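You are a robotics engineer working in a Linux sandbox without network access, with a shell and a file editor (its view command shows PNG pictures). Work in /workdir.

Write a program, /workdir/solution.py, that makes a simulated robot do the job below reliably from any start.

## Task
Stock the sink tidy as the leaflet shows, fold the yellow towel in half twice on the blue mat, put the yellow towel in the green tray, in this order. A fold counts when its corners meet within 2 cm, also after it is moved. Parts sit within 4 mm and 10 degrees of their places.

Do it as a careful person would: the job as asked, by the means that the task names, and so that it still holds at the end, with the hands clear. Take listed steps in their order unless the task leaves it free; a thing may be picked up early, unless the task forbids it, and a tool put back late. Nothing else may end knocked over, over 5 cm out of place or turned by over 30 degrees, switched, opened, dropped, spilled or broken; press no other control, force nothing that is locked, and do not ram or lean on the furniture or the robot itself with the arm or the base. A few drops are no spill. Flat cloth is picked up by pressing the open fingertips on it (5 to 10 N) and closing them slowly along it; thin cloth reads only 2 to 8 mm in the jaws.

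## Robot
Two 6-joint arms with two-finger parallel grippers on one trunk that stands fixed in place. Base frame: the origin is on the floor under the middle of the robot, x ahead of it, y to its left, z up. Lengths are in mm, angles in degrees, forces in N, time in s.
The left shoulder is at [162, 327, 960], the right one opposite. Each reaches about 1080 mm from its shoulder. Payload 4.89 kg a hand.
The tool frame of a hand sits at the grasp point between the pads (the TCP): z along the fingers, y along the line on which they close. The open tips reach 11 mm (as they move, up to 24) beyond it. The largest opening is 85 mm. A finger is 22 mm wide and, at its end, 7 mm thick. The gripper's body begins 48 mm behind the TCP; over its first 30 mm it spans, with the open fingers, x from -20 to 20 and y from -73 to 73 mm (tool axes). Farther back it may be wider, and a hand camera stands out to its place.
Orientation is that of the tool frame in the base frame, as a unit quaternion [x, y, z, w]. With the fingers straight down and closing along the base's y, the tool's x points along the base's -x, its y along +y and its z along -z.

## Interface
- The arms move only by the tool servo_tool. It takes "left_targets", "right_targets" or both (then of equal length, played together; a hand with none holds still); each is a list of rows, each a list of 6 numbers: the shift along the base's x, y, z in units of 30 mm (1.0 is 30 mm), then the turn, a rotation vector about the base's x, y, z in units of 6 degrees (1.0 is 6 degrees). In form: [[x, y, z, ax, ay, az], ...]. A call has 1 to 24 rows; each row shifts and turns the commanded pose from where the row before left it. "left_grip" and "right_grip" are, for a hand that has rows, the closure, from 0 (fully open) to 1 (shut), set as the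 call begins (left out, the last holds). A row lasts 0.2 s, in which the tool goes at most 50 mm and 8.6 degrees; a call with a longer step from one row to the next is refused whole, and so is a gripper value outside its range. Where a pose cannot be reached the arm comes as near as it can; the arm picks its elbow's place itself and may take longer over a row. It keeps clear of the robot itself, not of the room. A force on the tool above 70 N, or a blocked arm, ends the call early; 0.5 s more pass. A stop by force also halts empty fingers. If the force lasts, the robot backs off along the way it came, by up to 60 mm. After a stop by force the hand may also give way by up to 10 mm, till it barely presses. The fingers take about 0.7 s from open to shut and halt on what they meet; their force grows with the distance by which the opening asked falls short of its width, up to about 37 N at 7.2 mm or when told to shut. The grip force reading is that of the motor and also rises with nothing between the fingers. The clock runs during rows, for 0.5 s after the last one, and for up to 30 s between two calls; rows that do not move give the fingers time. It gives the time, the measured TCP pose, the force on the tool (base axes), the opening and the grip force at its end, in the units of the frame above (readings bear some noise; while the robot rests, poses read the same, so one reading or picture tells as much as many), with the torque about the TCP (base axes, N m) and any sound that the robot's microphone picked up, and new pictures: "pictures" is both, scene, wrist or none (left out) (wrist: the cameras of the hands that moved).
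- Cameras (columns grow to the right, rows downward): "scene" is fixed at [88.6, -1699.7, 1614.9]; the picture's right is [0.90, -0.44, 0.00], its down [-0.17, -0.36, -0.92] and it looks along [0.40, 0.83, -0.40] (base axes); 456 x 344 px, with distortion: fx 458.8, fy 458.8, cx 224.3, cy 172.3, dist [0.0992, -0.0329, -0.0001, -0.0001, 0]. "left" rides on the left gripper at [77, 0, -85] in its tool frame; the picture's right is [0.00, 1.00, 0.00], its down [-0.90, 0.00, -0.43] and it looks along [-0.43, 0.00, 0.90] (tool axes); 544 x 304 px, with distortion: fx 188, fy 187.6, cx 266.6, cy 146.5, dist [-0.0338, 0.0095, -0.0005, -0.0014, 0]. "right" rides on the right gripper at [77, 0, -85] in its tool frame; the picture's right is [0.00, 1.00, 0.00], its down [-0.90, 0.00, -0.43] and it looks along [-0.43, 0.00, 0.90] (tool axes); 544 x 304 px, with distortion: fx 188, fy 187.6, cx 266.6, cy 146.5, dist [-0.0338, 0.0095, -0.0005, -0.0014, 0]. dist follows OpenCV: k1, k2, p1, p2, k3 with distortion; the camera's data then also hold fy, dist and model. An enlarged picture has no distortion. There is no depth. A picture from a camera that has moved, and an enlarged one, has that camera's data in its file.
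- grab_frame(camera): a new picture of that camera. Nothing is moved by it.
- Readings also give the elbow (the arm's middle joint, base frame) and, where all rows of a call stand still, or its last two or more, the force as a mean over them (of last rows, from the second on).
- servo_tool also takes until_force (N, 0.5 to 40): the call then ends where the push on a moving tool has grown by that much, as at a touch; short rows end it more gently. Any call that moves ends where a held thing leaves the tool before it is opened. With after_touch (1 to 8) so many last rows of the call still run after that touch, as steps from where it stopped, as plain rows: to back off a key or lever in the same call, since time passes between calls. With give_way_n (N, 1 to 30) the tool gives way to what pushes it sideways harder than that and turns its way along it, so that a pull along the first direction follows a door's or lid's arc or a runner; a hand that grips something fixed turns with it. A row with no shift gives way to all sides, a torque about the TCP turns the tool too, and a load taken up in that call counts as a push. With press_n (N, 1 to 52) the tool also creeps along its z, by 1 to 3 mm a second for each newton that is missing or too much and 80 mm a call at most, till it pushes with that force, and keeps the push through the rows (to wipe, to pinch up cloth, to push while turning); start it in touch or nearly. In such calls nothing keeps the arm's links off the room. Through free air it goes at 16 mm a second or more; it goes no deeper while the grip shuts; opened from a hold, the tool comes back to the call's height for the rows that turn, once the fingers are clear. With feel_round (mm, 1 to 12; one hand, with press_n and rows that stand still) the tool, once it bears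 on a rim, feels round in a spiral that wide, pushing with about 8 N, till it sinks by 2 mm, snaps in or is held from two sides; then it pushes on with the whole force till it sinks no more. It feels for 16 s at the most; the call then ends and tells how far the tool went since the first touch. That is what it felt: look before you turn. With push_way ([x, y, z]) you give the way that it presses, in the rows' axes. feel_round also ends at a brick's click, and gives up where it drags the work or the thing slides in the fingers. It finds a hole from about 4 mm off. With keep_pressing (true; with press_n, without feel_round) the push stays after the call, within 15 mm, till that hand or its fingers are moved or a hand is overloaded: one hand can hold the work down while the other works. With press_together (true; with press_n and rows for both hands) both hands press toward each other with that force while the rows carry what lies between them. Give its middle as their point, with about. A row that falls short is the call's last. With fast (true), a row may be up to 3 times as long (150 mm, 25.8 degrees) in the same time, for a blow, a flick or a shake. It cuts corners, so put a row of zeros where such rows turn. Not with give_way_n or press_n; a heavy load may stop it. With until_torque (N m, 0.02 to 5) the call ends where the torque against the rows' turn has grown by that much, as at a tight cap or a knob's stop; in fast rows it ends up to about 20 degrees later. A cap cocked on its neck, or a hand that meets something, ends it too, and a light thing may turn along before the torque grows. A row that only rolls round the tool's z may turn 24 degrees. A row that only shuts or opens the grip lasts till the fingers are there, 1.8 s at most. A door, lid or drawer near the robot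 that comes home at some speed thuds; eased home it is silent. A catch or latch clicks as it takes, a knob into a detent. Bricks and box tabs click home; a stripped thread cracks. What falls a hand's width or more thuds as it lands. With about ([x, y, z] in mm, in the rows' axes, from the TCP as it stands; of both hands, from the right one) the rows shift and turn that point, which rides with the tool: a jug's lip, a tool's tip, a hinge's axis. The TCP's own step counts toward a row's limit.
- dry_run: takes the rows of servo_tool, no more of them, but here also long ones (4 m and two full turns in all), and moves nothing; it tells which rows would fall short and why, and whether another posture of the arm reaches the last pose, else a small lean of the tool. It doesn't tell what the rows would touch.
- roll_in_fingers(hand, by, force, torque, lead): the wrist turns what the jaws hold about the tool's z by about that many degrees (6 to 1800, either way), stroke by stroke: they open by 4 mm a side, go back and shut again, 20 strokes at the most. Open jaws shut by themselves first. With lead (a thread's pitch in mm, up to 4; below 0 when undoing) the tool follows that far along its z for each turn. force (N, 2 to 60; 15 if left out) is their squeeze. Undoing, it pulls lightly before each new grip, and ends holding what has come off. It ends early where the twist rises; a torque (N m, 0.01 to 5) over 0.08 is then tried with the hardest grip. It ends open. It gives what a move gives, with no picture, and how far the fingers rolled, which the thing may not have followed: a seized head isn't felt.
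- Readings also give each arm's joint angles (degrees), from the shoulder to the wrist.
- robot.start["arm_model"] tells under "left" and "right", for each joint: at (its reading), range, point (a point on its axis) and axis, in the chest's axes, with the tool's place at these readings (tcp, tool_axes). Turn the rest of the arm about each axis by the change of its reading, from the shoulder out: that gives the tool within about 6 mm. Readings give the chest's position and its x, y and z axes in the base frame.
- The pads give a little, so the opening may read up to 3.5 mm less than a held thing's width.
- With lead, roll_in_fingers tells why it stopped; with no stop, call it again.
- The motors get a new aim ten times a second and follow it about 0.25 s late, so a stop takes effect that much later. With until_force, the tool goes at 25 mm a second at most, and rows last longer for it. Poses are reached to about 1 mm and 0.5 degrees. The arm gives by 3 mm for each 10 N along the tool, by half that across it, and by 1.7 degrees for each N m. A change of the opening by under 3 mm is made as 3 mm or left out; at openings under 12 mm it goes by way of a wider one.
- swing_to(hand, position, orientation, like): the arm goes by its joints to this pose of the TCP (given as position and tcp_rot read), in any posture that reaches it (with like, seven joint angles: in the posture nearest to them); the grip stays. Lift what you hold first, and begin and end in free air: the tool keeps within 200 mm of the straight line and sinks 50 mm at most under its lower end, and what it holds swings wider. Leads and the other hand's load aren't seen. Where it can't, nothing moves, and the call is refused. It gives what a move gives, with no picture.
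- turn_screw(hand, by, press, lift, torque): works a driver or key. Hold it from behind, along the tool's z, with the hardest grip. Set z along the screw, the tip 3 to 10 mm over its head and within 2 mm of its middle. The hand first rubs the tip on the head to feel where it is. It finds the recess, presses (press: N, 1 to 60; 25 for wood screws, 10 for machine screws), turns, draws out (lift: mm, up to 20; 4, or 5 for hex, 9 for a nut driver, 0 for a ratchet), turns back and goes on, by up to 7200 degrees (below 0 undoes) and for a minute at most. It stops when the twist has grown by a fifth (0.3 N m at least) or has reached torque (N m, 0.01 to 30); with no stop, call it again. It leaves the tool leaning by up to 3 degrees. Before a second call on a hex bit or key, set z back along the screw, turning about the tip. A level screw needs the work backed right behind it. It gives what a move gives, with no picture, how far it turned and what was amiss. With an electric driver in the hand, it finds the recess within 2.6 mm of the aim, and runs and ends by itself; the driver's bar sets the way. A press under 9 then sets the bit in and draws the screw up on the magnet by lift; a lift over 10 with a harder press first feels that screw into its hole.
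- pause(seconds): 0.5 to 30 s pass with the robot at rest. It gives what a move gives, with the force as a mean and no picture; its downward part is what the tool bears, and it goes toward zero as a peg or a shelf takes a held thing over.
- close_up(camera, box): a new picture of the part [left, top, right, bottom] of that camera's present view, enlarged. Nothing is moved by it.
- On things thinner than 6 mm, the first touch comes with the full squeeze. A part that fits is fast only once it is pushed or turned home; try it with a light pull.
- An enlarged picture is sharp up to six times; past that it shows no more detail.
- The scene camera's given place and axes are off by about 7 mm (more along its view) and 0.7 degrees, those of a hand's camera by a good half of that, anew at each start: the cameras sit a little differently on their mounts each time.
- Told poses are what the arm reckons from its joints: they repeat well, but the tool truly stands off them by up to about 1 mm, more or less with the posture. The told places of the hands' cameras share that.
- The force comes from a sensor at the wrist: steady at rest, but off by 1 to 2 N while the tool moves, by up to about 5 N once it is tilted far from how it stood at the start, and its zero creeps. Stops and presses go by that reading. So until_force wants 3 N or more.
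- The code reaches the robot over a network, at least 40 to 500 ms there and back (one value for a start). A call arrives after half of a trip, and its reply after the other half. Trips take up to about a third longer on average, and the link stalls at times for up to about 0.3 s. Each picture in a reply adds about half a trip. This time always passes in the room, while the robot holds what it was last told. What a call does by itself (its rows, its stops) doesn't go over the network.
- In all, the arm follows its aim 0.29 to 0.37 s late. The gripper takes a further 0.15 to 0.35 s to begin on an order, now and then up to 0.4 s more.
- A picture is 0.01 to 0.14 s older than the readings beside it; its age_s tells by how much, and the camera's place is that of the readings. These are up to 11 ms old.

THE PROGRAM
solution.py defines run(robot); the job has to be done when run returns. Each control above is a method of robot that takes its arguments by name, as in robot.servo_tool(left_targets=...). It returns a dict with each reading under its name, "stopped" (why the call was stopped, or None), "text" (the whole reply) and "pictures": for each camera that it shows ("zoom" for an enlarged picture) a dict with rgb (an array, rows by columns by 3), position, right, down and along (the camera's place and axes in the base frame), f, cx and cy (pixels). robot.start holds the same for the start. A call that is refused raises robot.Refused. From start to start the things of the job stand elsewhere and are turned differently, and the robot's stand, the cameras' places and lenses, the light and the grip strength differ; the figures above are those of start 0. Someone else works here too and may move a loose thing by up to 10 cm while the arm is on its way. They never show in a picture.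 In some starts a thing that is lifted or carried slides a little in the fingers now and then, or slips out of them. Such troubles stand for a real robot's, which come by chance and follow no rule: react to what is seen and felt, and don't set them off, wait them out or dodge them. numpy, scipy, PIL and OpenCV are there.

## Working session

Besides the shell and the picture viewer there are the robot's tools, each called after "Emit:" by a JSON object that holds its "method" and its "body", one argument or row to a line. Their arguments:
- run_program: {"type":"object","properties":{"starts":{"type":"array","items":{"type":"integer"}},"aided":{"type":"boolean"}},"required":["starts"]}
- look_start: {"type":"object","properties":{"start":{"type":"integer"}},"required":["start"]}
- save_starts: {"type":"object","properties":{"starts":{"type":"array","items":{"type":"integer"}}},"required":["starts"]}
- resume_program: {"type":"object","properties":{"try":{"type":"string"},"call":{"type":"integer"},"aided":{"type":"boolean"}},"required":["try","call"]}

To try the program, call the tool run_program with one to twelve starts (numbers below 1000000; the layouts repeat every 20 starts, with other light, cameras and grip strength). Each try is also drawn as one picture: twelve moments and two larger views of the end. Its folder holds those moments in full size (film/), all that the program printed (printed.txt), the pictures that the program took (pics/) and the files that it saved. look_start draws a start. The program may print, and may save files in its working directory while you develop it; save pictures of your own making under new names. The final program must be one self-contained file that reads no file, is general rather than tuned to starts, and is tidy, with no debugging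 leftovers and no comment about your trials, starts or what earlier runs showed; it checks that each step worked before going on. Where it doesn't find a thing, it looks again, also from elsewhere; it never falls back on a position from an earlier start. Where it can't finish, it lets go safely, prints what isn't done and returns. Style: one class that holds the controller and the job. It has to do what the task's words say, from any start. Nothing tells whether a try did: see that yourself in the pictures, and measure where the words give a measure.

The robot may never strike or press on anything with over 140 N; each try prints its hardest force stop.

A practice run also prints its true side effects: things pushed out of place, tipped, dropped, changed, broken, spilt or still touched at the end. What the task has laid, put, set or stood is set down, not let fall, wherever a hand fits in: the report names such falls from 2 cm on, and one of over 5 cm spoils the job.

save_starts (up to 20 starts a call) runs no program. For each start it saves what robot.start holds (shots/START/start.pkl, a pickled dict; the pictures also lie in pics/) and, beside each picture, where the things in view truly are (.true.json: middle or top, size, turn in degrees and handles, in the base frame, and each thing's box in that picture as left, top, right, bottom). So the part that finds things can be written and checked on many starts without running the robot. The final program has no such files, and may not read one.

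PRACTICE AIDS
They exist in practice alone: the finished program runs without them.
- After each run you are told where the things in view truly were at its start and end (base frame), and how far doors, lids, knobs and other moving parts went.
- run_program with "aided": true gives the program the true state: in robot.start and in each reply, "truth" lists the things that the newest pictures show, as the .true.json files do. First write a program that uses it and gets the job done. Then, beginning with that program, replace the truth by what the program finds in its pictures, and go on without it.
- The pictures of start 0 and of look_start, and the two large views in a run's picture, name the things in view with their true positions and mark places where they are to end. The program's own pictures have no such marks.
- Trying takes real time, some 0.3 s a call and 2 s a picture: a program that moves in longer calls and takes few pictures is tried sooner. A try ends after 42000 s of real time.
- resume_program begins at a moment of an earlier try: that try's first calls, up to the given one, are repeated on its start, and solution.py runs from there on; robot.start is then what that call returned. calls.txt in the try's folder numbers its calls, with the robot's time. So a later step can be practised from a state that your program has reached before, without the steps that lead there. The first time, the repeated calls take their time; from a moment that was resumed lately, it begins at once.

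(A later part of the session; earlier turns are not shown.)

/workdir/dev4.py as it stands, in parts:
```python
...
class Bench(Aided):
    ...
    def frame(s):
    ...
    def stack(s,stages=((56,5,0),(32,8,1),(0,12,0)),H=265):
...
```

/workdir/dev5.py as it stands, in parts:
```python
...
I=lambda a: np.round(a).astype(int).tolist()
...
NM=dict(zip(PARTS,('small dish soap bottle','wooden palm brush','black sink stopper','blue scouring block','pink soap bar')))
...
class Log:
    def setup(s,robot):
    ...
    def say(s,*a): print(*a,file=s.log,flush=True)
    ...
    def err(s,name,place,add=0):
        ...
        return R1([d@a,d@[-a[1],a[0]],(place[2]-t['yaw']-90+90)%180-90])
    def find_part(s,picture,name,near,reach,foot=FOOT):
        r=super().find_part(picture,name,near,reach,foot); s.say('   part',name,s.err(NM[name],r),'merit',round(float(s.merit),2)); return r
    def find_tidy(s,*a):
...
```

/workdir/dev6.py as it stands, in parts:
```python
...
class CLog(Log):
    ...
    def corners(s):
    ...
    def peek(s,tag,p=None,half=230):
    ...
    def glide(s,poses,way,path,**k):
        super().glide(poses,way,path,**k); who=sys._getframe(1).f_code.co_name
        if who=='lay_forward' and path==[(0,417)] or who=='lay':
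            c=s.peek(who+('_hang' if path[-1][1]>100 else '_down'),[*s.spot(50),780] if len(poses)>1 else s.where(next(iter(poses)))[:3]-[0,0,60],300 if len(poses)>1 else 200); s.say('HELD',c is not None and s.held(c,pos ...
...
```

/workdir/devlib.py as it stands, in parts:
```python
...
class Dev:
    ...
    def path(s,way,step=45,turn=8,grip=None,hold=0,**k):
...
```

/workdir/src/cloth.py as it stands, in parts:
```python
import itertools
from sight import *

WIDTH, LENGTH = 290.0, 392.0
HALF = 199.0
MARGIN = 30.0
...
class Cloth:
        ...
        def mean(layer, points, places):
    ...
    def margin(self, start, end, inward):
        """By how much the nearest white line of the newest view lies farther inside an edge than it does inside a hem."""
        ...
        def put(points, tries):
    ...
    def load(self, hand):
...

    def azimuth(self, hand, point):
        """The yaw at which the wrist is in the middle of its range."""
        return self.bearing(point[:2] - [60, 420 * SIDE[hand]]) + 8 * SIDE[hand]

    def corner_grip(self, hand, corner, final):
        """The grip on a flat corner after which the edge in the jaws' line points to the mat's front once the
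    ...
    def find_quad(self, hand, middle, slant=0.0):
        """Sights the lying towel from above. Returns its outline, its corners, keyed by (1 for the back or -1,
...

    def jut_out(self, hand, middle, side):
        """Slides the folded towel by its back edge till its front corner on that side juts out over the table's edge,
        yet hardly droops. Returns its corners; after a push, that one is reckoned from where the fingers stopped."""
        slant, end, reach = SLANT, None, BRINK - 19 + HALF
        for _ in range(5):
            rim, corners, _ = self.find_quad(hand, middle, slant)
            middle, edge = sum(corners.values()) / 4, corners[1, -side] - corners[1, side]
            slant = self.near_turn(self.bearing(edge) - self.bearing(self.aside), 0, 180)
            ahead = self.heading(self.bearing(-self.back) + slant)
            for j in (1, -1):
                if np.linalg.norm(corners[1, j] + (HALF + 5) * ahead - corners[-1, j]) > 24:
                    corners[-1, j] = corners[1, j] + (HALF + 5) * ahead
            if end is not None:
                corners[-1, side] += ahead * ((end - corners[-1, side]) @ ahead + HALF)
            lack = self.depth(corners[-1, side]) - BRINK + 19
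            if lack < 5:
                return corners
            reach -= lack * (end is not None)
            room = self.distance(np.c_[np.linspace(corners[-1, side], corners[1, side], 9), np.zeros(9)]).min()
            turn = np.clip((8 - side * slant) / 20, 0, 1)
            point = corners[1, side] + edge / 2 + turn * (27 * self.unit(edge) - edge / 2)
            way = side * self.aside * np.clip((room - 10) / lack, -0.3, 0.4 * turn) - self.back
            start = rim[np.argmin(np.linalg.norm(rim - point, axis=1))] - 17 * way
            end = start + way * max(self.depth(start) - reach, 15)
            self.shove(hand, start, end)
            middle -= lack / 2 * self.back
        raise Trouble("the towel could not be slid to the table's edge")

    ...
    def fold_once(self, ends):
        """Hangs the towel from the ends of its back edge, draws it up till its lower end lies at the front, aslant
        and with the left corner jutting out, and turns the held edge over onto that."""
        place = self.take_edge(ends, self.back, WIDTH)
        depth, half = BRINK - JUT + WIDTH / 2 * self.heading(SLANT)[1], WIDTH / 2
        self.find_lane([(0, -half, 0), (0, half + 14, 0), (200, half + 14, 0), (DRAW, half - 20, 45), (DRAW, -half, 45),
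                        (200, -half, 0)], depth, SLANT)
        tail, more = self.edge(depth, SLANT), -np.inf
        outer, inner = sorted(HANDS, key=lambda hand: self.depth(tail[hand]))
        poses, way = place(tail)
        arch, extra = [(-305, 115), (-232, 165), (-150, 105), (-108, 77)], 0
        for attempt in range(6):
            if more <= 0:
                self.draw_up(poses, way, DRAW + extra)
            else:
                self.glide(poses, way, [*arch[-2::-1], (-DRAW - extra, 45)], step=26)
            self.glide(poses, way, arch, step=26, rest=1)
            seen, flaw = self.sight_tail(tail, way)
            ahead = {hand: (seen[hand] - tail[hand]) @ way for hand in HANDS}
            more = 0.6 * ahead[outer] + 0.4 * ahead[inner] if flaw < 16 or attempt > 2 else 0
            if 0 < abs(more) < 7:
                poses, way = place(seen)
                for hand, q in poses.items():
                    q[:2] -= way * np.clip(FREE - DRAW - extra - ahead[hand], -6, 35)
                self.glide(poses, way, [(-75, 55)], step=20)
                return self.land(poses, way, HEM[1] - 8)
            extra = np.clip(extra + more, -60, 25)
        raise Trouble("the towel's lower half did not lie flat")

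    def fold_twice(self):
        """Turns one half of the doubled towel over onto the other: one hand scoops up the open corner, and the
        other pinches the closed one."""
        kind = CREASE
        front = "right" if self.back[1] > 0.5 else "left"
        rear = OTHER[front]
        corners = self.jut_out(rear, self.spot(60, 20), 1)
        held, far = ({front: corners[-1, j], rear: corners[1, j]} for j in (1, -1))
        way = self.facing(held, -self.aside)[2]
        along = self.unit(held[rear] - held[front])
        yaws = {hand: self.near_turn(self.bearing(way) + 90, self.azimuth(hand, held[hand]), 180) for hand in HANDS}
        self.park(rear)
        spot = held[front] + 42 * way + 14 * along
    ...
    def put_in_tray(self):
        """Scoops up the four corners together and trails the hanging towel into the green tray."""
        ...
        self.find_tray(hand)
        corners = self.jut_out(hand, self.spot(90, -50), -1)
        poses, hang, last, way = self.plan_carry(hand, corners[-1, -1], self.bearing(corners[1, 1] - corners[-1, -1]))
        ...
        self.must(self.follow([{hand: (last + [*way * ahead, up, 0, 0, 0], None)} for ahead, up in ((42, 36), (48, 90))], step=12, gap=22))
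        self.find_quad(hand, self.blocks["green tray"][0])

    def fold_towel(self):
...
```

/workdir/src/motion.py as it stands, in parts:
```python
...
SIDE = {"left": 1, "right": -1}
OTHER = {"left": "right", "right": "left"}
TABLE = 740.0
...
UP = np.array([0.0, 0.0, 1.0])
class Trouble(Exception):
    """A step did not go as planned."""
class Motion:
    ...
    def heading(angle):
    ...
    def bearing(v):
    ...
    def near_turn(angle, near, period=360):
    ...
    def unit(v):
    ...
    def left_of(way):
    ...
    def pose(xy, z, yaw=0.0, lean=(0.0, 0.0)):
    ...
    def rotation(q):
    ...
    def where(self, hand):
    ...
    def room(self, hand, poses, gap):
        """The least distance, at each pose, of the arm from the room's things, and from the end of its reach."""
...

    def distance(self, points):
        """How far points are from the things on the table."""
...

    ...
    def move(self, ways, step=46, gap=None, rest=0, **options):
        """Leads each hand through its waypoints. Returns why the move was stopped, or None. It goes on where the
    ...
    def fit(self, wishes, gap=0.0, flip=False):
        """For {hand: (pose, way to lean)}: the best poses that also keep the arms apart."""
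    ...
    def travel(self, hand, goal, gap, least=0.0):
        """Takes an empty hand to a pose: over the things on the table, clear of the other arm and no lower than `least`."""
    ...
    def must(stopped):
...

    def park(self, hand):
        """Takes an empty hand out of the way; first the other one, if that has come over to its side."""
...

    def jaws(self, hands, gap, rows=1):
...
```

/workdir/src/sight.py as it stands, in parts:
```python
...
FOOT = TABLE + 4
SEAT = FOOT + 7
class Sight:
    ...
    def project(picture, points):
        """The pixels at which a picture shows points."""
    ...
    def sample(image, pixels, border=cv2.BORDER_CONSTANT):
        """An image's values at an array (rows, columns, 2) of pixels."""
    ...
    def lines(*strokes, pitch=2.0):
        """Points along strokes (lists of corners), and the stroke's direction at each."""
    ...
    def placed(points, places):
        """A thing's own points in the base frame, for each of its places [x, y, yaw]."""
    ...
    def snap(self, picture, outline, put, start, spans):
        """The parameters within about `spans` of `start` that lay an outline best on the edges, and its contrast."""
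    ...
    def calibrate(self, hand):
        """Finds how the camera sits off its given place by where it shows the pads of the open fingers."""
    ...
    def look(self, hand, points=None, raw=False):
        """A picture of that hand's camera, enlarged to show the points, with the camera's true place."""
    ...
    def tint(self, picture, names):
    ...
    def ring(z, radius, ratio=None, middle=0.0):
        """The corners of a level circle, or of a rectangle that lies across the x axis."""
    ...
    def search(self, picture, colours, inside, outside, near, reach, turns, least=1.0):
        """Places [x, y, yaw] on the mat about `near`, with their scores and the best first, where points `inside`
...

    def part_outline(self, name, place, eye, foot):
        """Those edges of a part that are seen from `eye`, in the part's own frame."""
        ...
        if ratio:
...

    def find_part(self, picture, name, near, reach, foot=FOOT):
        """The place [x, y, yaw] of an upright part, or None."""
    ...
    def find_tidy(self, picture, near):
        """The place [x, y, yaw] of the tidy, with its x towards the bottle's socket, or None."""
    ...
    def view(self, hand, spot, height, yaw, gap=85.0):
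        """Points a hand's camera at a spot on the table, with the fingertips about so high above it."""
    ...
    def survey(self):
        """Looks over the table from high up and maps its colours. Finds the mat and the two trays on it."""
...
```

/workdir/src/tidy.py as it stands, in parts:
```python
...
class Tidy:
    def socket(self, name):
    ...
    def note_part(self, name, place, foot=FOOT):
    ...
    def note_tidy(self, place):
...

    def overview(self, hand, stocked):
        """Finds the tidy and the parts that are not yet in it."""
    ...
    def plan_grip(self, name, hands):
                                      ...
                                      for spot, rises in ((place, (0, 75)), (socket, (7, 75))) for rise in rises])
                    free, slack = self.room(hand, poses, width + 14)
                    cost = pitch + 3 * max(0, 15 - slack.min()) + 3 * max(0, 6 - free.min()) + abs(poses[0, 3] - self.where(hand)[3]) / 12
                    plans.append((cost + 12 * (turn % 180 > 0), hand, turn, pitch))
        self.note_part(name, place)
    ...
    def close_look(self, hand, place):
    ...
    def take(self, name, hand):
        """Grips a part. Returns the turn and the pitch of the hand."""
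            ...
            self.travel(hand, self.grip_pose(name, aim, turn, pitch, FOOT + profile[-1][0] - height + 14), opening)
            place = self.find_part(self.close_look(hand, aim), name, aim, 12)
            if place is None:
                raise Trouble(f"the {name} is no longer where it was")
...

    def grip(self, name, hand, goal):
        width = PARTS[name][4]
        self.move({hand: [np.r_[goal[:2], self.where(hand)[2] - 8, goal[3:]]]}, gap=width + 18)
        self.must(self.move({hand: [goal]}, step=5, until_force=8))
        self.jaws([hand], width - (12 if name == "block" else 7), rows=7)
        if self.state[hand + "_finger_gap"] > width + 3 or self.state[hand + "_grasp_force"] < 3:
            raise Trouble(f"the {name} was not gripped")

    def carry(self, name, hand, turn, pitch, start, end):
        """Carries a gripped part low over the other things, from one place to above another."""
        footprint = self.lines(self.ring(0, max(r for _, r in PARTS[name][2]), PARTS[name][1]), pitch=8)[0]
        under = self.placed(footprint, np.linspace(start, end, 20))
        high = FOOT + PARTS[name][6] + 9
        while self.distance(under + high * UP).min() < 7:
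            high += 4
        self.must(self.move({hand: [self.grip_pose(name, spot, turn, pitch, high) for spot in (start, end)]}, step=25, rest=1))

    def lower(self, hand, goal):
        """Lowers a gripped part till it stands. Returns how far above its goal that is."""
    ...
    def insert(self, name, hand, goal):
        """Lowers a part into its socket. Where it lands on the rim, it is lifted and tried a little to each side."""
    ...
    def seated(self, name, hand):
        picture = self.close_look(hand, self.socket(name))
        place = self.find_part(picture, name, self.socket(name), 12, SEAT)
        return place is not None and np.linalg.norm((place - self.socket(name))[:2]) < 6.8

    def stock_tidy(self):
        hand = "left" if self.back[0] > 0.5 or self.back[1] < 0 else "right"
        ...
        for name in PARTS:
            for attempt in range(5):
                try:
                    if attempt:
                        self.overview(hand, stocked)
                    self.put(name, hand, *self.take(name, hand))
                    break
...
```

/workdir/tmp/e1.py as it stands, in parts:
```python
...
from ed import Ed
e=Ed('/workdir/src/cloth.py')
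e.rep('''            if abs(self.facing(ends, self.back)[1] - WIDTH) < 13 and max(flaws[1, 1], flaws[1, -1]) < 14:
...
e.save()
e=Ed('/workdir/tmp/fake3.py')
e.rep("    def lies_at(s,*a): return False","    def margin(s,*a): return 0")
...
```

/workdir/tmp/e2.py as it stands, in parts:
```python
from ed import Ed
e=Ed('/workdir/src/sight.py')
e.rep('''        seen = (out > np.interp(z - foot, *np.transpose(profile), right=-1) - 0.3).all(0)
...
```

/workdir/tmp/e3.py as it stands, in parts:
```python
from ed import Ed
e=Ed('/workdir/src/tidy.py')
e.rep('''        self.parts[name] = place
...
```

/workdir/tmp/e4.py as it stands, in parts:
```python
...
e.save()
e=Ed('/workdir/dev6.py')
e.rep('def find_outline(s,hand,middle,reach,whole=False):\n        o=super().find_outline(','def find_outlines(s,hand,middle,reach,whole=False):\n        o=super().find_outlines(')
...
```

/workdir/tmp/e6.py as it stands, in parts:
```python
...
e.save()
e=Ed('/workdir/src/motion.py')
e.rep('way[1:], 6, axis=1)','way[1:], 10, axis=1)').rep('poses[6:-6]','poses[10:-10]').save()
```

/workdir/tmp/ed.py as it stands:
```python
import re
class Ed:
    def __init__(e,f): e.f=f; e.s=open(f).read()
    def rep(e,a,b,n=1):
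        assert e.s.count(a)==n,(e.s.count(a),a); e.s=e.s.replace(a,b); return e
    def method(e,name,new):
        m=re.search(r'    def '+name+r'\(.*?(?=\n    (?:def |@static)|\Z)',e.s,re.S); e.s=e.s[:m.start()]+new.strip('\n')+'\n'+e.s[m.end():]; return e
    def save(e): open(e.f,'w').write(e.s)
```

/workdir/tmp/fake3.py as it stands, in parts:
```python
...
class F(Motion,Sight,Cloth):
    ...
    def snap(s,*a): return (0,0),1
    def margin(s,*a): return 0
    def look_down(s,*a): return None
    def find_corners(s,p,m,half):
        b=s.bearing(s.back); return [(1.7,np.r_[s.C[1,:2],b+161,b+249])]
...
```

```bash
cd /workdir && cp src/tidy.py tmp/tidy_N4.py && cp src/sight.py tmp/sight_N4.py && python3 - <<'E'
import sys; sys.path.insert(0,'tmp')
from ed import Ed
e=Ed('src/cloth.py')
e.method('misfit','''
    def check_fold(self, corners, width):
        """Makes sure, by the folded towel's outline and by the white lines of its top layer, that the layers end together."""
        corner, left, back = corners[-1, -1], corners[1, 1] - corners[1, -1], corners[1, -1] - corners[-1, -1]
        margins = self.margin(corner, corner + 0.6 * left, self.unit(back)), self.margin(corner, corner + back, self.unit(left))
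        if max(*np.abs(margins), abs(np.linalg.norm(left) - width) - 5, abs(np.linalg.norm(back) - HALF - 10) - 8) > 21:
            raise Trouble("the corners of the folded towel do not meet")
''')
e.rep('''            middle, edge = sum(corners.values()) / 4, corners[1, -side] - corners[1, side]
''','''            if end is None:
                self.check_fold(corners, width)
            middle, edge = sum(corners.values()) / 4, corners[1, -side] - corners[1, side]
''')
e.rep("def jut_out(self, hand, middle, side):","def jut_out(self, hand, middle, side, width):")
e.rep("self.spot(60, 20), 1)","self.spot(60, 20), 1, WIDTH + 8)").rep("self.spot(90, -50), -1)","self.spot(90, -50), -1, WIDTH / 2 + 6)")
e.rep('''        self.find_quad(hand, self.blocks["green tray"][0])
''','''        corners = self.find_quad(hand, self.blocks["green tray"][0], self.bearing(-way) - 36.5 - self.bearing(self.back))[1]
        self.check_fold(corners, WIDTH / 2 + 6)
''')
e.save()

e=Ed('src/sight.py')
e.method('part_outline','''
    def part_outline(self, name, eye, sunk):
        """Those edges of a part that are seen from `eye`, both in the part's own frame. It may stand so deep in a socket."""
        ratio, profile = PARTS[name][1:3]
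        strokes = [self.ring(z, r, ratio) for z, r in profile]
        if ratio:
            strokes += list(np.stack(strokes, 1)[:4])
        else:
            across = self.unit([eye[1], -eye[0], 0])
            strokes += [[side * r * across + [0, 0, z] for z, r in profile] for side in (1, -1)]
        points, ways = self.lines(*strokes, pitch=2.5)
        x, y, z = (points + np.linspace(0.004, 0.6, 120)[:, None, None] * (eye - points)).transpose(2, 0, 1)
        out = np.maximum(np.abs(x) / ratio, np.abs(y)) if ratio else np.hypot(x, y)
        hidden = (out < np.interp(z, *np.transpose(profile), left=-1, right=-1) - 0.3) | (z < sunk) & (out > self.extent(name)[1] / 2 + 1)
        return points[~hidden.any(0)], ways[~hidden.any(0)]

    @staticmethod
    def extent(name):
        """A part's thickness, width and height."""
        ratio, profile = PARTS[name][1:3]
        wide = 2 * max(r for _, r in profile)
        return wide * (ratio or 1), wide, profile[-1][0]

    def fit_part(self, picture, name, starts, stance, shift, turn, sunk=-99):
        """The best merit and place that fitting a part's edges gives from these scored places. Its own points are first
        rotated by `stance` and shifted; `turn` tells whether its yaw is to be fitted."""
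        fits = []
        for place, score in starts:
            for span in (8, 2):
                eye = Rot.from_euler("z", -place[2], degrees=True).apply(picture["position"] - [*place[:2], 0])
                points, ways = map(stance.apply, self.part_outline(name, stance.inv().apply(eye - shift), sunk))
                place, contrast = self.snap(picture, (points + shift, ways), self.placed, place, (span, span, 1.5 * span * turn))
            fits.append((score + 2 * contrast, place))
        return max(fits, key=lambda fit: fit[0])
''')
e.method('find_part','''
    def find_upright(self, picture, name, near, reach, foot=FOOT):
        """The merit and the place [x, y, yaw] of a part that stands."""
        colours, ratio, profile = PARTS[name][:3]
        wide = self.extent(name)[1] / 2
        top = max(z for z, r in profile if r == wide)
        levels = (12, 78) if name == "bottle" else (top,)
        inside = np.vstack([self.ring(foot + z, wide * k, ratio)[:-1:1 if ratio else 3] for z in levels for k in (0.5, 0.85)])
        outside = self.lines(self.ring(foot + top, wide + 9, ratio), pitch=6)[0][::1 if ratio else 2]
        toward = (picture["position"][:2] - near[:2]) @ np.c_[self.heading(near[2]), self.heading(near[2] + 90)]
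        outside[outside[:, :2] @ toward > 0, 2] = foot
        starts = self.search(picture, colours, inside, outside, near, reach, np.arange(-80, 91, 10) if ratio and reach > 20 else [0])
        sunk = FOOT + PARTS[name][6] - SEAT if foot == SEAT else -99
        return self.fit_part(picture, name, itertools.islice(starts, 4), Rot.identity(), foot * UP, bool(ratio), sunk)

    def find_lying(self, picture, name, near, reach):
        """The merit and the place [x, y, bearing of its top] of a part that lies on its side."""
        (thick, wide, high), (colours, ratio, profile) = self.extent(name), PARTS[name][:3]
        shares = {"bottle": (0.06, 0.2, 0.58, 0.7), "brush": (0.45, 0.7, 0.9), "block": (0.9,)}.get(name, (0.15, 0.5, 0.85))
        inside = np.array([((share - 0.5) * high, k * np.interp(share * high, *np.transpose(profile)), FOOT + thick * (1 if ratio else 0.6))
                           for share in shares for k in (-0.75, 0, 0.75)])
        outside = self.lines(self.ring(FOOT + thick / 2, wide / 2 + 10, (high + 20) / (wide + 20)), pitch=14)[0]
        starts = itertools.islice(self.search(picture, colours, inside, outside, near, reach, np.arange(0, 360, 15)), 3)
        starts = [(place + [*self.heading(place[2]) * high * (np.mean(shares) - 0.5) * turn / 90 * (turn == 180), turn], score)
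                  for place, score in starts for turn in range(0, 360, 90 if name == "soap" else 180)]
        return self.fit_part(picture, name, starts, Rot.from_euler("y", 90, degrees=True), [-high / 2, 0, FOOT + thick / 2], True)
''')
e.save()

e=Ed('src/motion.py')
e.rep('''    def distance(self, points):''','''    def strain(self, hand, poses, gap):
        """A cost for poses that come near the room's things, or near the end of the arm's reach."""
        free, slack = self.room(hand, poses, gap)
        return 3 * max(0, 15 - slack.min()) + 3 * max(0, 6 - free.min())

    def distance(self, points):''')
e.rep('''    def park(self, hand):''','''    def azimuth(self, hand, point):
        """The yaw at which the wrist is in the middle of its range."""
        return self.bearing(point[:2] - [60, 420 * SIDE[hand]]) + 8 * SIDE[hand]

    def park(self, hand):''').save()
Ed('src/cloth.py').rep('''    def azimuth(self, hand, point):
        """The yaw at which the wrist is in the middle of its range."""
        return self.bearing(point[:2] - [60, 420 * SIDE[hand]]) + 8 * SIDE[hand]

''','').save()

e=Ed('src/tidy.py')
e.method('overview','''
    def overview(self, hand, stocked, fallen=False):
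        """Finds the tidy and the parts that are not yet in it. Returns the places of those that lie, if any may have fallen."""
        middle, angle = self.blocks["brown tray"][:2]
        yaw = self.near_turn(angle, self.bearing(self.back), 180)
        for shift, height in ((0, 280), (-50, 350), (50, 350)):
            self.view(hand, middle + shift * self.heading(yaw), height, yaw)
            self.calibrate(hand)
            picture = self.look(hand, self.ring(FOOT, 230) + [*middle, 0])
            tidy = self.find_tidy(picture, np.r_[middle, yaw])
            if tidy is None:
                continue
            self.note_tidy(tidy)
            near, merits, lying = np.r_[middle, tidy[2]], [], {}
            for name in (name for name in PARTS if name not in stocked):
                merit, place = self.find_upright(picture, name, near, 250)
                other, spot = self.find_lying(picture, name, near, 250) if fallen else (0, None)
                merits.append(max(merit, other))
                if other > max(merit, SURE):
                    thick, wide, high = self.extent(name)
                    lying[name], self.blocks[name] = spot, (spot[:2], spot[2], (high, wide), FOOT + thick + 10)
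                elif merit > SURE:
                    self.note_part(name, place)
            if min(merits, default=1) > SURE:
                return lying
        raise Trouble("the tidy or one of its parts was not found")
''')
e.rep('''                    free, slack = self.room(hand, poses, width + 14)
                    cost = pitch + 3 * max(0, 15 - slack.min()) + 3 * max(0, 6 - free.min()) + abs(poses[0, 3] - self.where(hand)[3]) / 12
''','''                    cost = pitch + self.strain(hand, poses, width + 14) + abs(poses[0, 3] - self.where(hand)[3]) / 12
''')
e.rep('''            place = self.find_part(self.close_look(hand, aim), name, aim, 12)
            if place is None:''','''            merit, place = self.find_upright(self.close_look(hand, aim), name, aim, 12)
            if merit < SURE:''')
e.rep('''        place = self.find_part(picture, name, self.socket(name), 12, SEAT)
        return place is not None and''','''        merit, place = self.find_upright(picture, name, self.socket(name), 12, SEAT)
        return merit > SURE and''')
e.method('grip','''
    def grip(self, name, hand, goal):
        """Lowers the open fingers beside a part, as far as they go, and shuts them on it."""
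        width = PARTS[name][4]
        self.move({hand: [np.r_[goal[:2], self.where(hand)[2] - 8, goal[3:]]]}, gap=width + 18)
        if self.move({hand: [goal]}, step=5, until_force=8):
            self.move({hand: [self.where(hand) + [0, 0, 3, 0, 0, 0]]})
            if self.where(hand)[2] > goal[2] + 24:
                raise Trouble(f"the fingers do not get beside the {name}")
        self.jaws([hand], width - (12 if name == "block" else 7), rows=7)
        if self.state[hand + "_finger_gap"] > width + 4 or self.state[hand + "_grasp_force"] < 3:
            raise Trouble(f"the {name} was not gripped")
''')
e.rep("for spot in (start, end)]}, step=25, rest=1))","for spot in (start, end)]}, step=11, rest=1))")
e.rep('''    def stock_tidy(self):''','''    def lying_pose(self, name, place, turn, lean):
        """The grip on a lying part, with a lean towards its top and to its left."""
        (thick, _, high), along = self.extent(name), self.heading(place[2])
        point = place[:2] + along * (PARTS[name][3] + 6 - high / 2)
        q = self.pose(point, FOOT + thick / 2, place[2] + turn, np.array(lean) @ [along, self.left_of(along)])
        q[:3] += min(10, thick / 2 - 10) * self.rotation(q).apply(UP)
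        return q

    def take_lying(self, name, hand, place, turn, lean):
        """Grips a lying part and lifts it."""
        opening, goal = PARTS[name][4] + 18, self.lying_pose(name, place, turn, lean)
        self.travel(hand, goal + [0, 0, 75, 0, 0, 0], opening)
        merit, seen = self.find_lying(self.close_look(hand, place), name, place, 12)
        seen[2] = self.near_turn(seen[2], place[2], 180 if name == "soap" else 360)
        if merit > SURE and abs(seen[2] - place[2]) < 25:
            goal = self.lying_pose(name, seen, turn, lean)
        self.blocks.pop(name, None)
        self.grip(name, hand, goal)
        self.must(self.move({hand: [goal + [0, 0, 65, 0, 0, 0]]}, step=11))

    def free_spot(self, hand):
        """A bare spot at the mat's front, close to the brown tray."""
        middle = self.blocks["brown tray"][0]
        self.view(hand, middle - 100 * self.back, 300, self.bearing(self.back))
        picture = self.look(hand)
        spots = self.origin + 65 * self.back + np.outer((middle - self.origin) @ self.aside + np.arange(-300, 301, 10), self.aside)
        patch = np.array([(x, y, TABLE) for x in range(-55, 76, 10) for y in range(-60, 61, 10)])
        places = np.c_[spots, np.full(len(spots), self.bearing(self.back))]
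        bare = self.sample(self.tint(picture, ["mat"]), self.project(picture, self.placed(patch, places))).mean(1)
        clear = self.distance(self.placed(patch * [1, 1, 0], places)).min(1)
        return spots[np.argmax(bare + np.minimum(clear, 15) / 60 - np.linalg.norm(spots - middle, axis=1) / 2000)]

    def stand_up(self, name, hand, place):
        """Stands a fallen part up. It is laid on the mat with its top to the front and taken anew, aslant: half a
        roll of the wrist then turns it upright."""
        width, spot, facing = PARTS[name][4], self.free_spot(hand), self.bearing(self.back)
        bench, block = np.r_[spot, self.near_turn(facing + 180, place[2])], self.blocks.pop(name)

        def strain(turn, lean):
            poses = [self.lying_pose(name, at, turn, lean) + [0, 0, up, 0, 0, 0] for at in (place, bench) for up in (8, 75)]
            return self.strain(hand, poses, width + 14) + np.hypot(*lean)

        rolls = (0,) if PARTS[name][1] else range(-24, 25, 8)
        turn, lean = min(itertools.product(range(-540, 541, 180), itertools.product(range(-24, 25, 8), rolls)), key=lambda plan: strain(*plan))
        self.blocks[name] = block
        self.take_lying(name, hand, place, turn, lean)
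        start, end = self.lying_pose(name, place, turn, lean), self.lying_pose(name, bench, turn, lean) - [0, 0, FOOT - TABLE, 0, 0, 0]
        under = np.linspace(start, end, 20)[:, None, :3] + self.ring(-self.extent(name)[0] / 2, self.extent(name)[2] / 2 + 12)
        up = next(up for up in range(65, 400, 10) if self.distance(under + up * UP).min() > 5)
        self.must(self.move({hand: [q + [0, 0, up, 0, 0, 0] for q in (start, end)]}, step=16))
        self.lower(hand, end)
        self.jaws([hand], width + 14)
        self.move({hand: [end + [0, 0, 75, 0, 0, 0]]}, step=16)
        self.take_lying(name, hand, bench, facing - bench[2], (-45, 0))
        rolled = self.where(hand) + [0, 0, 25, 0, 0, 0]
        rolled[3] = self.near_turn(rolled[3] + 180, self.azimuth(hand, spot))
        self.must(self.move({hand: [rolled]}))
        goal = np.r_[spot, TABLE + PARTS[name][3] + 2, rolled[3:]]
        self.must(self.move({hand: [np.r_[spot, rolled[2:]]]}, step=11))
        self.lower(hand, goal)
        self.jaws([hand], width + 14)
        self.move({hand: [self.where(hand) + [*-self.back * ahead, up, 0, 0, 0] for ahead, up in ((45, 45), (60, 130))]}, step=16)
        self.note_part(name, np.r_[spot - 6 * self.back, facing], TABLE)

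    def stock_tidy(self):''')
e.rep('''            for attempt in range(5):
                try:
                    if attempt:
                        self.overview(hand, stocked)
''','''            for attempt in range(6):
                try:
                    for fallen, place in self.overview(hand, stocked, True).items() if attempt else ():
                        self.stand_up(fallen, hand, place)
''')
e.rep("from sight import *\n","from sight import *\n\nSURE = 0.7\n")
e.save()

e=Ed('dev5.py')
e.rep('''    def find_part(s,picture,name,near,reach,foot=FOOT):
        r=super().find_part(picture,name,near,reach,foot); s.say('   part',name,s.err(NM[name],r),'merit',round(float(s.merit),2)); return r''','''    def find_upright(s,picture,name,near,reach,foot=FOOT):
        r=super().find_upright(picture,name,near,reach,foot); s.say('   part',name,s.err(NM[name],r[1]),'merit',round(float(r[0]),2)); return r
    def find_lying(s,picture,name,near,reach):
        r=super().find_lying(picture,name,near,reach); t=s.T.get(NM[name],{}); s.say('   lying',name,s.err(NM[name],r[1]),I(r[1]),'merit',round(float(r[0]),2),'tilt',t.get('tilt'),t.get('foot_top_z')); return r''').save()
E
cat > tmp/ly.py <<'E'
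import sys,time; sys.path.insert(0,'/workdir/tmp')
from q1 import *
ims=[]
for f in sys.argv[2:]:
    j,p,T=load(f); near=np.r_[j.blocks['brown tray'][0],j.tidy[2]]; im=p['rgb'][:,:,::-1].copy()
    for name in sys.argv[1].split(','):
        t=time.time(); a=j.find_upright(p,name,near,250); b=j.find_lying(p,name,near,250); tr=T.get(NM[name],{})
        print(f,name,'up',round(a[0],2),I(a[1]),'lying',round(b[0],2),I(b[1]),'true',tr.get('centre'),tr.get('tilt'),round(time.time()-t,1))
        th,w,h=j.extent(name); R=j.placed(j.ring(FOOT+th/2,w/2,h/w),b[1])[0]; u=j.project(p,R).astype(np.int32)
        cv2.polylines(im,[u],0,(0,255,255)); cv2.circle(im,tuple(((u[0]+u[1])//2).tolist()),4,(0,0,255),-1)
    ims.append(cv2.resize(im[::-1,::-1],(480,270)))
ims+=[0*ims[0]]*(-len(ims)%3); cv2.imwrite('/workdir/tmp/m.png',np.vstack([np.hstack(ims[i:i+3]) for i in range(0,len(ims),3)]))
E
python3 tmp/ly.py bottle,brush,stopper,block,soap '065_start373/011*' '063_start338/013*' '065_start373/008*'
```

```text
065_start373/011* bottle up 0.63 [902, 161, -2] lying 1.67 [936, 175, 264] true [928.0, 172.0, 781.0] 75 2.3
065_start373/011* brush up 1.66 [852, 204, -2] lying 1.35 [859, 212, 240] true [853.0, 205.0, 775.0] 0 1.7
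numpy/_core/fromnumeric.py:3860: RuntimeWarning: Mean of empty slice.
  return _methods._mean(a, axis=axis, dtype=dtype,
numpy/_core/_methods.py:144: RuntimeWarning: invalid value encountered in scalar divide
  ret = ret.dtype.type(ret / rcount)
Traceback (most recent call last):
  File "/workdir/tmp/ly.py", line 7, in <module>
    t=time.time(); a=j.find_upright(p,name,near,250); b=j.find_lying(p,name,near,250); tr=T.get(NM[name],{})
                                                        ~~~~~~~~~~~~^^^^^^^^^^^^^^^^^
  File "/workdir/src/sight.py", line 262, in find_lying
    return self.fit_part(picture, name, starts, Rot.from_euler("y", 90, degrees=True), [-high / 2, 0, FOOT + thick / 2], True)
           ~~~~~~~~~~~~~^^^^^^^^^^^^^^^^^^^^^^^^^^^^^^^^^^^^^^^^^^^^^^^^^^^^^^^^^^^^^^^^^^^^^^^^^^^^^^^^^^^^^^^^^^^^^^^^^^^^^^
  File "/workdir/src/sight.py", line 234, in fit_part
    place, contrast = self.snap(picture, (points + shift, ways), self.placed, place, (span, span, 1.5 * span * turn))
                      ~~~~~~~~~^^^^^^^^^^^^^^^^^^^^^^^^^^^^^^^^^^^^^^^^^^^^^^^^^^^^^^^^^^^^^^^^^^^^^^^^^^^^^^^^^^^^^^
  File "/workdir/src/sight.py", line 95, in snap
    scores = self.contrast(picture, outline, put, tries, spans[0] * shrink / 4)
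  File "/workdir/src/sight.py", line 85, in contrast
    a, b = (self.sample(soft, pixels + side * normals, cv2.BORDER_REPLICATE) for side in (1, -1))
    ^^^^
  File "/workdir/src/sight.py", line 85, in <genexpr>
    a, b = (self.sample(soft, pixels + side * normals, cv2.BORDER_REPLICATE) for side in (1, -1))
            ~~~~~~~~~~~^^^^^^^^^^^^^^^^^^^^^^^^^^^^^^^^^^^^^^^^^^^^^^^^^^^^^
  File "/workdir/src/sight.py", line 51, in sample
    return cv2.remap(image, np.clip(pixels, -9999, 9999).astype(np.float32), None, cv2.INTER_LINEAR, borderMode=border)
           ~~~~~~~~~^^^^^^^^^^^^^^^^^^^^^^^^^^^^^^^^^^^^^^^^^^^^^^^^^^^^^^^^^^^^^^^^^^^^^^^^^^^^^^^^^^^^^^^^^^^^^^^^^^^
cv2.error: OpenCV(4.12.0) /io/opencv/modules/imgproc/src/imgwarp.cpp:1703: error: (-215:Assertion failed) !_map1.empty() in function 'remap'
```

```bash
cd /workdir && sed -i 's/sunk=-99/sunk=-np.inf/; s/if foot == SEAT else -99/if foot == SEAT else -np.inf/' src/sight.py && python3 tmp/ly.py bottle,brush,stopper,block,soap '065_start373/011*' '063_start338/013*' '065_start373/008*' '064_start358/014*' '064_start351/014*' '062_start303/014*'
```

```text
065_start373/011* bottle up 0.63 [902, 161, -2] lying 1.67 [936, 175, 264] true [928.0, 172.0, 781.0] 75 2.4
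065_start373/011* brush up 1.66 [852, 204, -2] lying 1.35 [859, 212, 240] true [853.0, 205.0, 775.0] 0 1.8
065_start373/011* stopper up 1.67 [778, 207, -2] lying 1.23 [769, 202, 119] true [779.0, 208.0, 760.0] 0 1.2
065_start373/011* block up 1.4 [716, 210, -2] lying 1.27 [689, 211, 357] true [717.0, 210.0, 765.0] 0 2.3
065_start373/011* soap up 1.8 [661, 212, -3] lying 1.29 [665, 214, 181] true [662.0, 212.0, 764.0] 0 2.5
063_start338/013* bottle up 0.7 [322, 87, 93] lying 1.63 [363, 136, 366] true [360.0, 134.0, 765.0] 90 2.3
063_start338/013* brush up 1.54 [339, 40, 93] lying 1.4 [330, 51, 319] true [336.0, 38.0, 775.0] 0 1.8
063_start338/013* stopper up 1.66 [342, -35, 93] lying 1.4 [344, -43, 372] true [340.0, -35.0, 760.0] 0 1.2
063_start338/013* block up 1.28 [344, -94, 92] lying 1.57 [346, -116, 449] true [343.0, -97.0, 765.0] 0 2.3
063_start338/013* soap up 1.99 [347, -151, 90] lying 1.4 [346, -147, 90] true [346.0, -152.0, 764.0] 0 2.5Traceback (most recent call last):
  File "/workdir/tmp/ly.py", line 5, in <module>
    j,p,T=load(f); near=np.r_[j.blocks['brown tray'][0],j.tidy[2]]; im=p['rgb'][:,:,::-1].copy()
                                                        ^^^^^^
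AttributeError: 'J' object has no attribute 'tidy'
```

View /workdir/tmp/m.png

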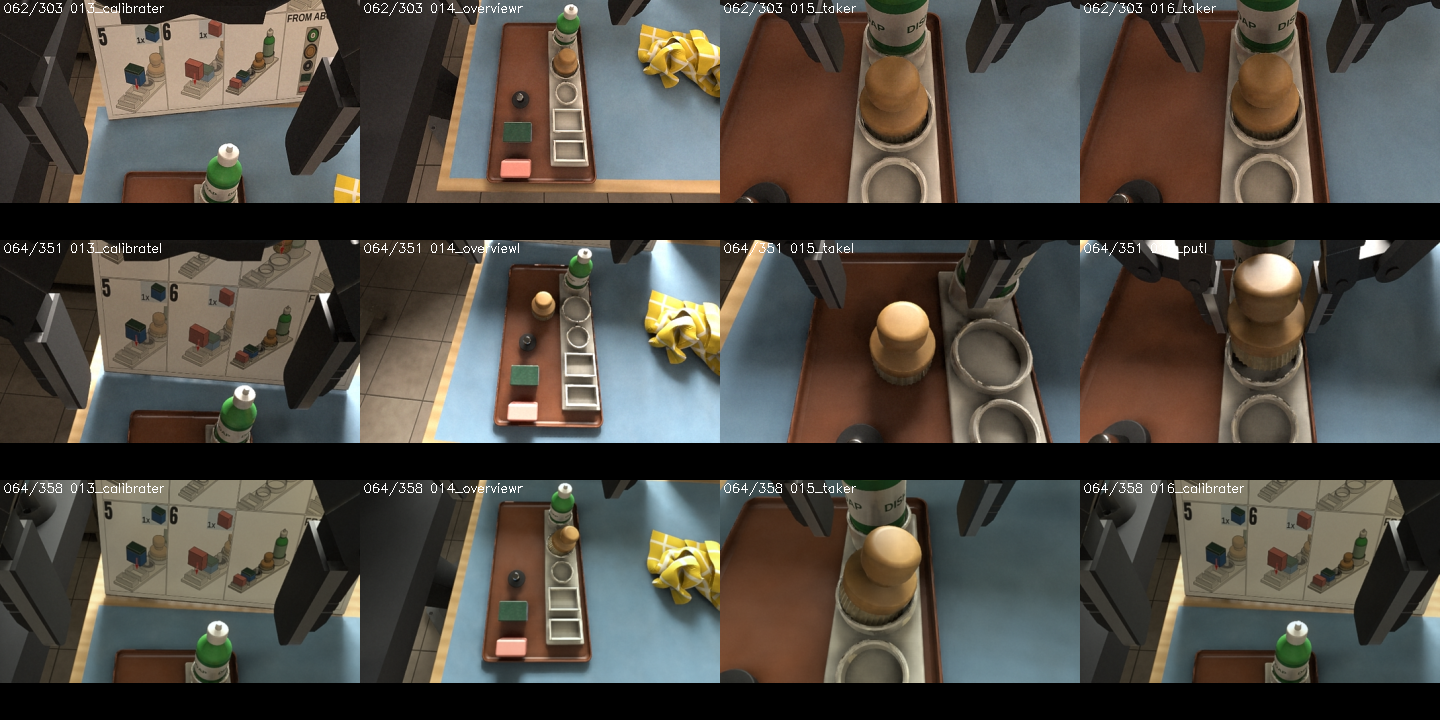

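```bash
cd /workdir && python3 - <<'E'
import sys; sys.path.insert(0,'tmp')
from ed import Ed
e=Ed('src/sight.py')
e.rep('"block": (0.9,)}','"block": (0.1, 0.4, 0.7)}')
e.rep('''        starts = itertools.islice(self.search(picture, colours, inside, outside, near, reach, np.arange(0, 360, 15)), 3)
        starts = [(place + [*self.heading(place[2]) * high * (np.mean(shares) - 0.5) * turn / 90 * (turn == 180), turn], score)
                  for place, score in starts for turn in range(0, 360, 90 if name == "soap" else 180)]
''','''        found = self.search(picture, ["blue"] if name == "block" else colours, inside, outside, near, reach, np.arange(0, 360, 15))
        starts = [(place + [*self.heading(place[2]) * inside[:, 0].mean() * turn / 90, turn], score)
                  for place, score in itertools.islice(found, 3) for turn in (0, 90 if name == "soap" else 180)]
''').save()
e=Ed('src/tidy.py')
e.method('overview','''
    def overview(self, hand, names, fallen=None):
        """Finds the tidy and these parts. Returns the place of the one that may have fallen, if it lies."""
        middle, angle = self.blocks["brown tray"][:2]
        yaw = self.near_turn(angle, self.bearing(self.back), 180)
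        for shift, height in ((0, 280), (-50, 350), (50, 350)):
            self.view(hand, middle + shift * self.heading(yaw), height, yaw)
            self.calibrate(hand)
            picture = self.look(hand, self.ring(FOOT, 230) + [*middle, 0])
            tidy = self.find_tidy(picture, np.r_[middle, yaw])
            if tidy is None:
                continue
            self.note_tidy(tidy)
            near = np.r_[middle, tidy[2]]
            fits = {name: self.find_upright(picture, name, near, 250) for name in names}
            merit, lying = self.find_lying(picture, fallen, near, 250) if fallen else (0, None)
            if merit > SURE and merit > fits[fallen][0] + 0.1:
                del fits[fallen]
            if all(merit > SURE for merit, _ in fits.values()):
                for name, (_, place) in fits.items():
                    self.note_part(name, place)
                return None if fallen in fits else lying
        raise Trouble("the tidy or one of its parts was not found")
''')
e.method('stock_tidy','''
    def stock_tidy(self):
        hand = "left" if self.back[0] > 0.5 or self.back[1] < 0 else "right"
        self.park(OTHER[hand])
        names = list(PARTS)
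        self.overview(hand, names)
        for name in PARTS:
            for attempt in range(6):
                try:
                    lying = self.overview(hand, names, name) if attempt else None
                    if lying is not None:
                        self.stand_up(name, hand, lying)
                    self.put(name, hand, *self.take(name, hand))
                    break
                except Trouble as trouble:
                    print(trouble)
                    self.jaws([hand], PARTS[name][4] + 18)
            else:
                raise Trouble(f"the {name} is not in the tidy")
            self.note_part(name, self.socket(name), SEAT)
            names.remove(name)
        self.park(hand)
''')
e.rep('''        width, spot, facing = PARTS[name][4], self.free_spot(hand), self.bearing(self.back)
        bench, block = np.r_[spot, self.near_turn(facing + 180, place[2])], self.blocks.pop(name)
''','''        self.blocks.pop(name, None)
        width, spot, facing = PARTS[name][4], self.free_spot(hand), self.bearing(self.back)
        bench = np.r_[spot, self.near_turn(facing + 180, place[2])]
''').rep("        self.blocks[name] = block\n","").rep('''        self.blocks.pop(name, None)
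        self.grip(name, hand, goal)''','''        self.grip(name, hand, goal)''')
e.rep("self.travel(hand, goal + [0, 0, 75, 0, 0, 0], opening)","self.travel(hand, goal + [0, 0, 75, 0, 0, 0], opening, TABLE + 100)")
e.save()
E
python3 tmp/ly.py brush,block,soap '065_start373/011*' '063_start338/013*' '064_start358/014*' '064_start351/014*' '062_start303/014*' | cut -c1-120
cat > tmp/sol_full.py <<'E'
import sys; sys.path.insert(0,'/workdir')
from dev6 import *
class Job(CLog,Motion,Sight,Tidy,Cloth): pass
def run(robot):
    j=Job(); j.setup(robot)
    j.survey()
    try: j.stock_tidy()
    except Exception as e:
        j.say('FAIL',repr(e)[:80],traceback.format_exc()[-900:]); print('FAIL',repr(e)[:90]); j.park('left')
    try:
        j.fold_towel()
        j.put_in_tray()
    except Exception as e:
        j.say('FAIL',repr(e)[:80],traceback.format_exc()[-900:]); print('FAIL',repr(e)[:90])
    j.peek('end')
E
cp tmp/sol_full.py solution.py
python3 - <<'E'
import sys; sys.path.insert(0,'/workdir/tmp')
from ed import Ed
e=Ed('/workdir/dev6.py')
e.rep("if who=='lay_forward' and path==[(0,417)] or who=='lay':","if who=='lay_forward' and path==[(0,417)] or who=='put_in_tray' and path[0][0]<0:").save()
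e=Ed('/workdir/tmp/fake3.py'); e.rep("    def margin(s,*a): return 0\n","    def margin(s,*a): return 0\n    def check_fold(s,*a): pass\n").save()
E
python3 tmp/fake3.py 0 3 15:1 | cut -c1-200; python3 -m pyflakes src/tidy.py src/cloth.py 2>/dev/null | grep -v 'may be undefined\|unable to detect'
```

```text
065_start373/011* brush up 1.66 [852, 204, -2] lying 1.35 [859, 212, 240] true [853.0, 205.0, 775.0] 0 2.1
065_start373/011* block up 1.4 [716, 210, -2] lying 0.35 [833, -80, -12] true [717.0, 210.0, 765.0] 0 2.6
065_start373/011* soap up 1.8 [661, 212, -3] lying 1.29 [665, 214, 181] true [662.0, 212.0, 764.0] 0 2.2
063_start338/013* brush up 1.54 [339, 40, 93] lying 1.4 [330, 51, 319] true [336.0, 38.0, 775.0] 0 2.1
063_start338/013* block up 1.28 [344, -94, 92] lying 0.3 [328, -187, 453] true [343.0, -97.0, 765.0] 0 2.5
063_start338/013* soap up 1.99 [347, -151, 90] lying 1.4 [346, -147, 90] true [346.0, -152.0, 764.0] 0 2.2
064_start358/014* brush up 1.44 [441, 50, 93] lying 1.49 [443, 46, 435] true [433.0, 41.0, 788.0] 16 2.0
064_start358/014* block up 1.61 [341, -94, 93] lying 0.42 [337, -54, 183] true [343.0, -97.0, 765.0] 0 1.7
064_start358/014* soap up 1.83 [345, -150, 96] lying 1.72 [344, -157, 96] true [346.0, -152.0, 764.0] 0 1.5
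064_start351/014* brush up 1.98 [876, 157, 5] lying 1.65 [884, 152, 136] true [872.0, 157.0, 775.0] 0 1.5
064_start351/014* block up 1.58 [739, 176, 5] lying 0.18 [879, 260, 183] true [734.0, 177.0, 765.0] 0 2.2
064_start351/014* soap up 1.71 [684, 173, 5] lying 1.56 [677, 173, 4] true [679.0, 173.0, 764.0] 0 1.5
062_start303/014* brush up 1.55 [449, -21, 90] lying 1.53 [457, -42, 450] true [442.0, -22.0, 782.0] 0 1.5
062_start303/014* block up 1.35 [352, -156, 90] lying 0.4 [631, -14, 79] true [350.0, -156.0, 765.0] 0 1.8
062_start303/014* soap up 1.96 [351, -212, 90] lying 1.62 [350, -219, 94] true [350.0, -211.0, 764.0] 0 1.4
0 lane [[760, -126], [760, -165]] free 1 t 193 [44, 70, 72] ([796, -518, 744, -32, 27, 44], 'way', -122, 'lean', 52, 'scoop', 43, 'low', 27)
3 lane [[673, -90], [709, -90]] free 24 t 194 [45, 98, 104] ([1080, -24, 744, 51, 9, 31], 'way', -36, 'lean', 32, 'scoop', 13, 'low', 64)
15:1 lane [[760, 11], [760, -7], [760, -37]] free -17 t 270 [4, 4, 23] ([812, -320, 744, -78, 51, 11], 'way', -168, 'lean', 52, 'scoop', 42, 'low', 27)
     land/release/follow {'l': [640, -197, 830, 10, 0, 0], 'r': [809, -157, 830, 10, -11, -4]} [[68, 68], [-1, 62]] 25 [('r', 'green tray', 4)]
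```

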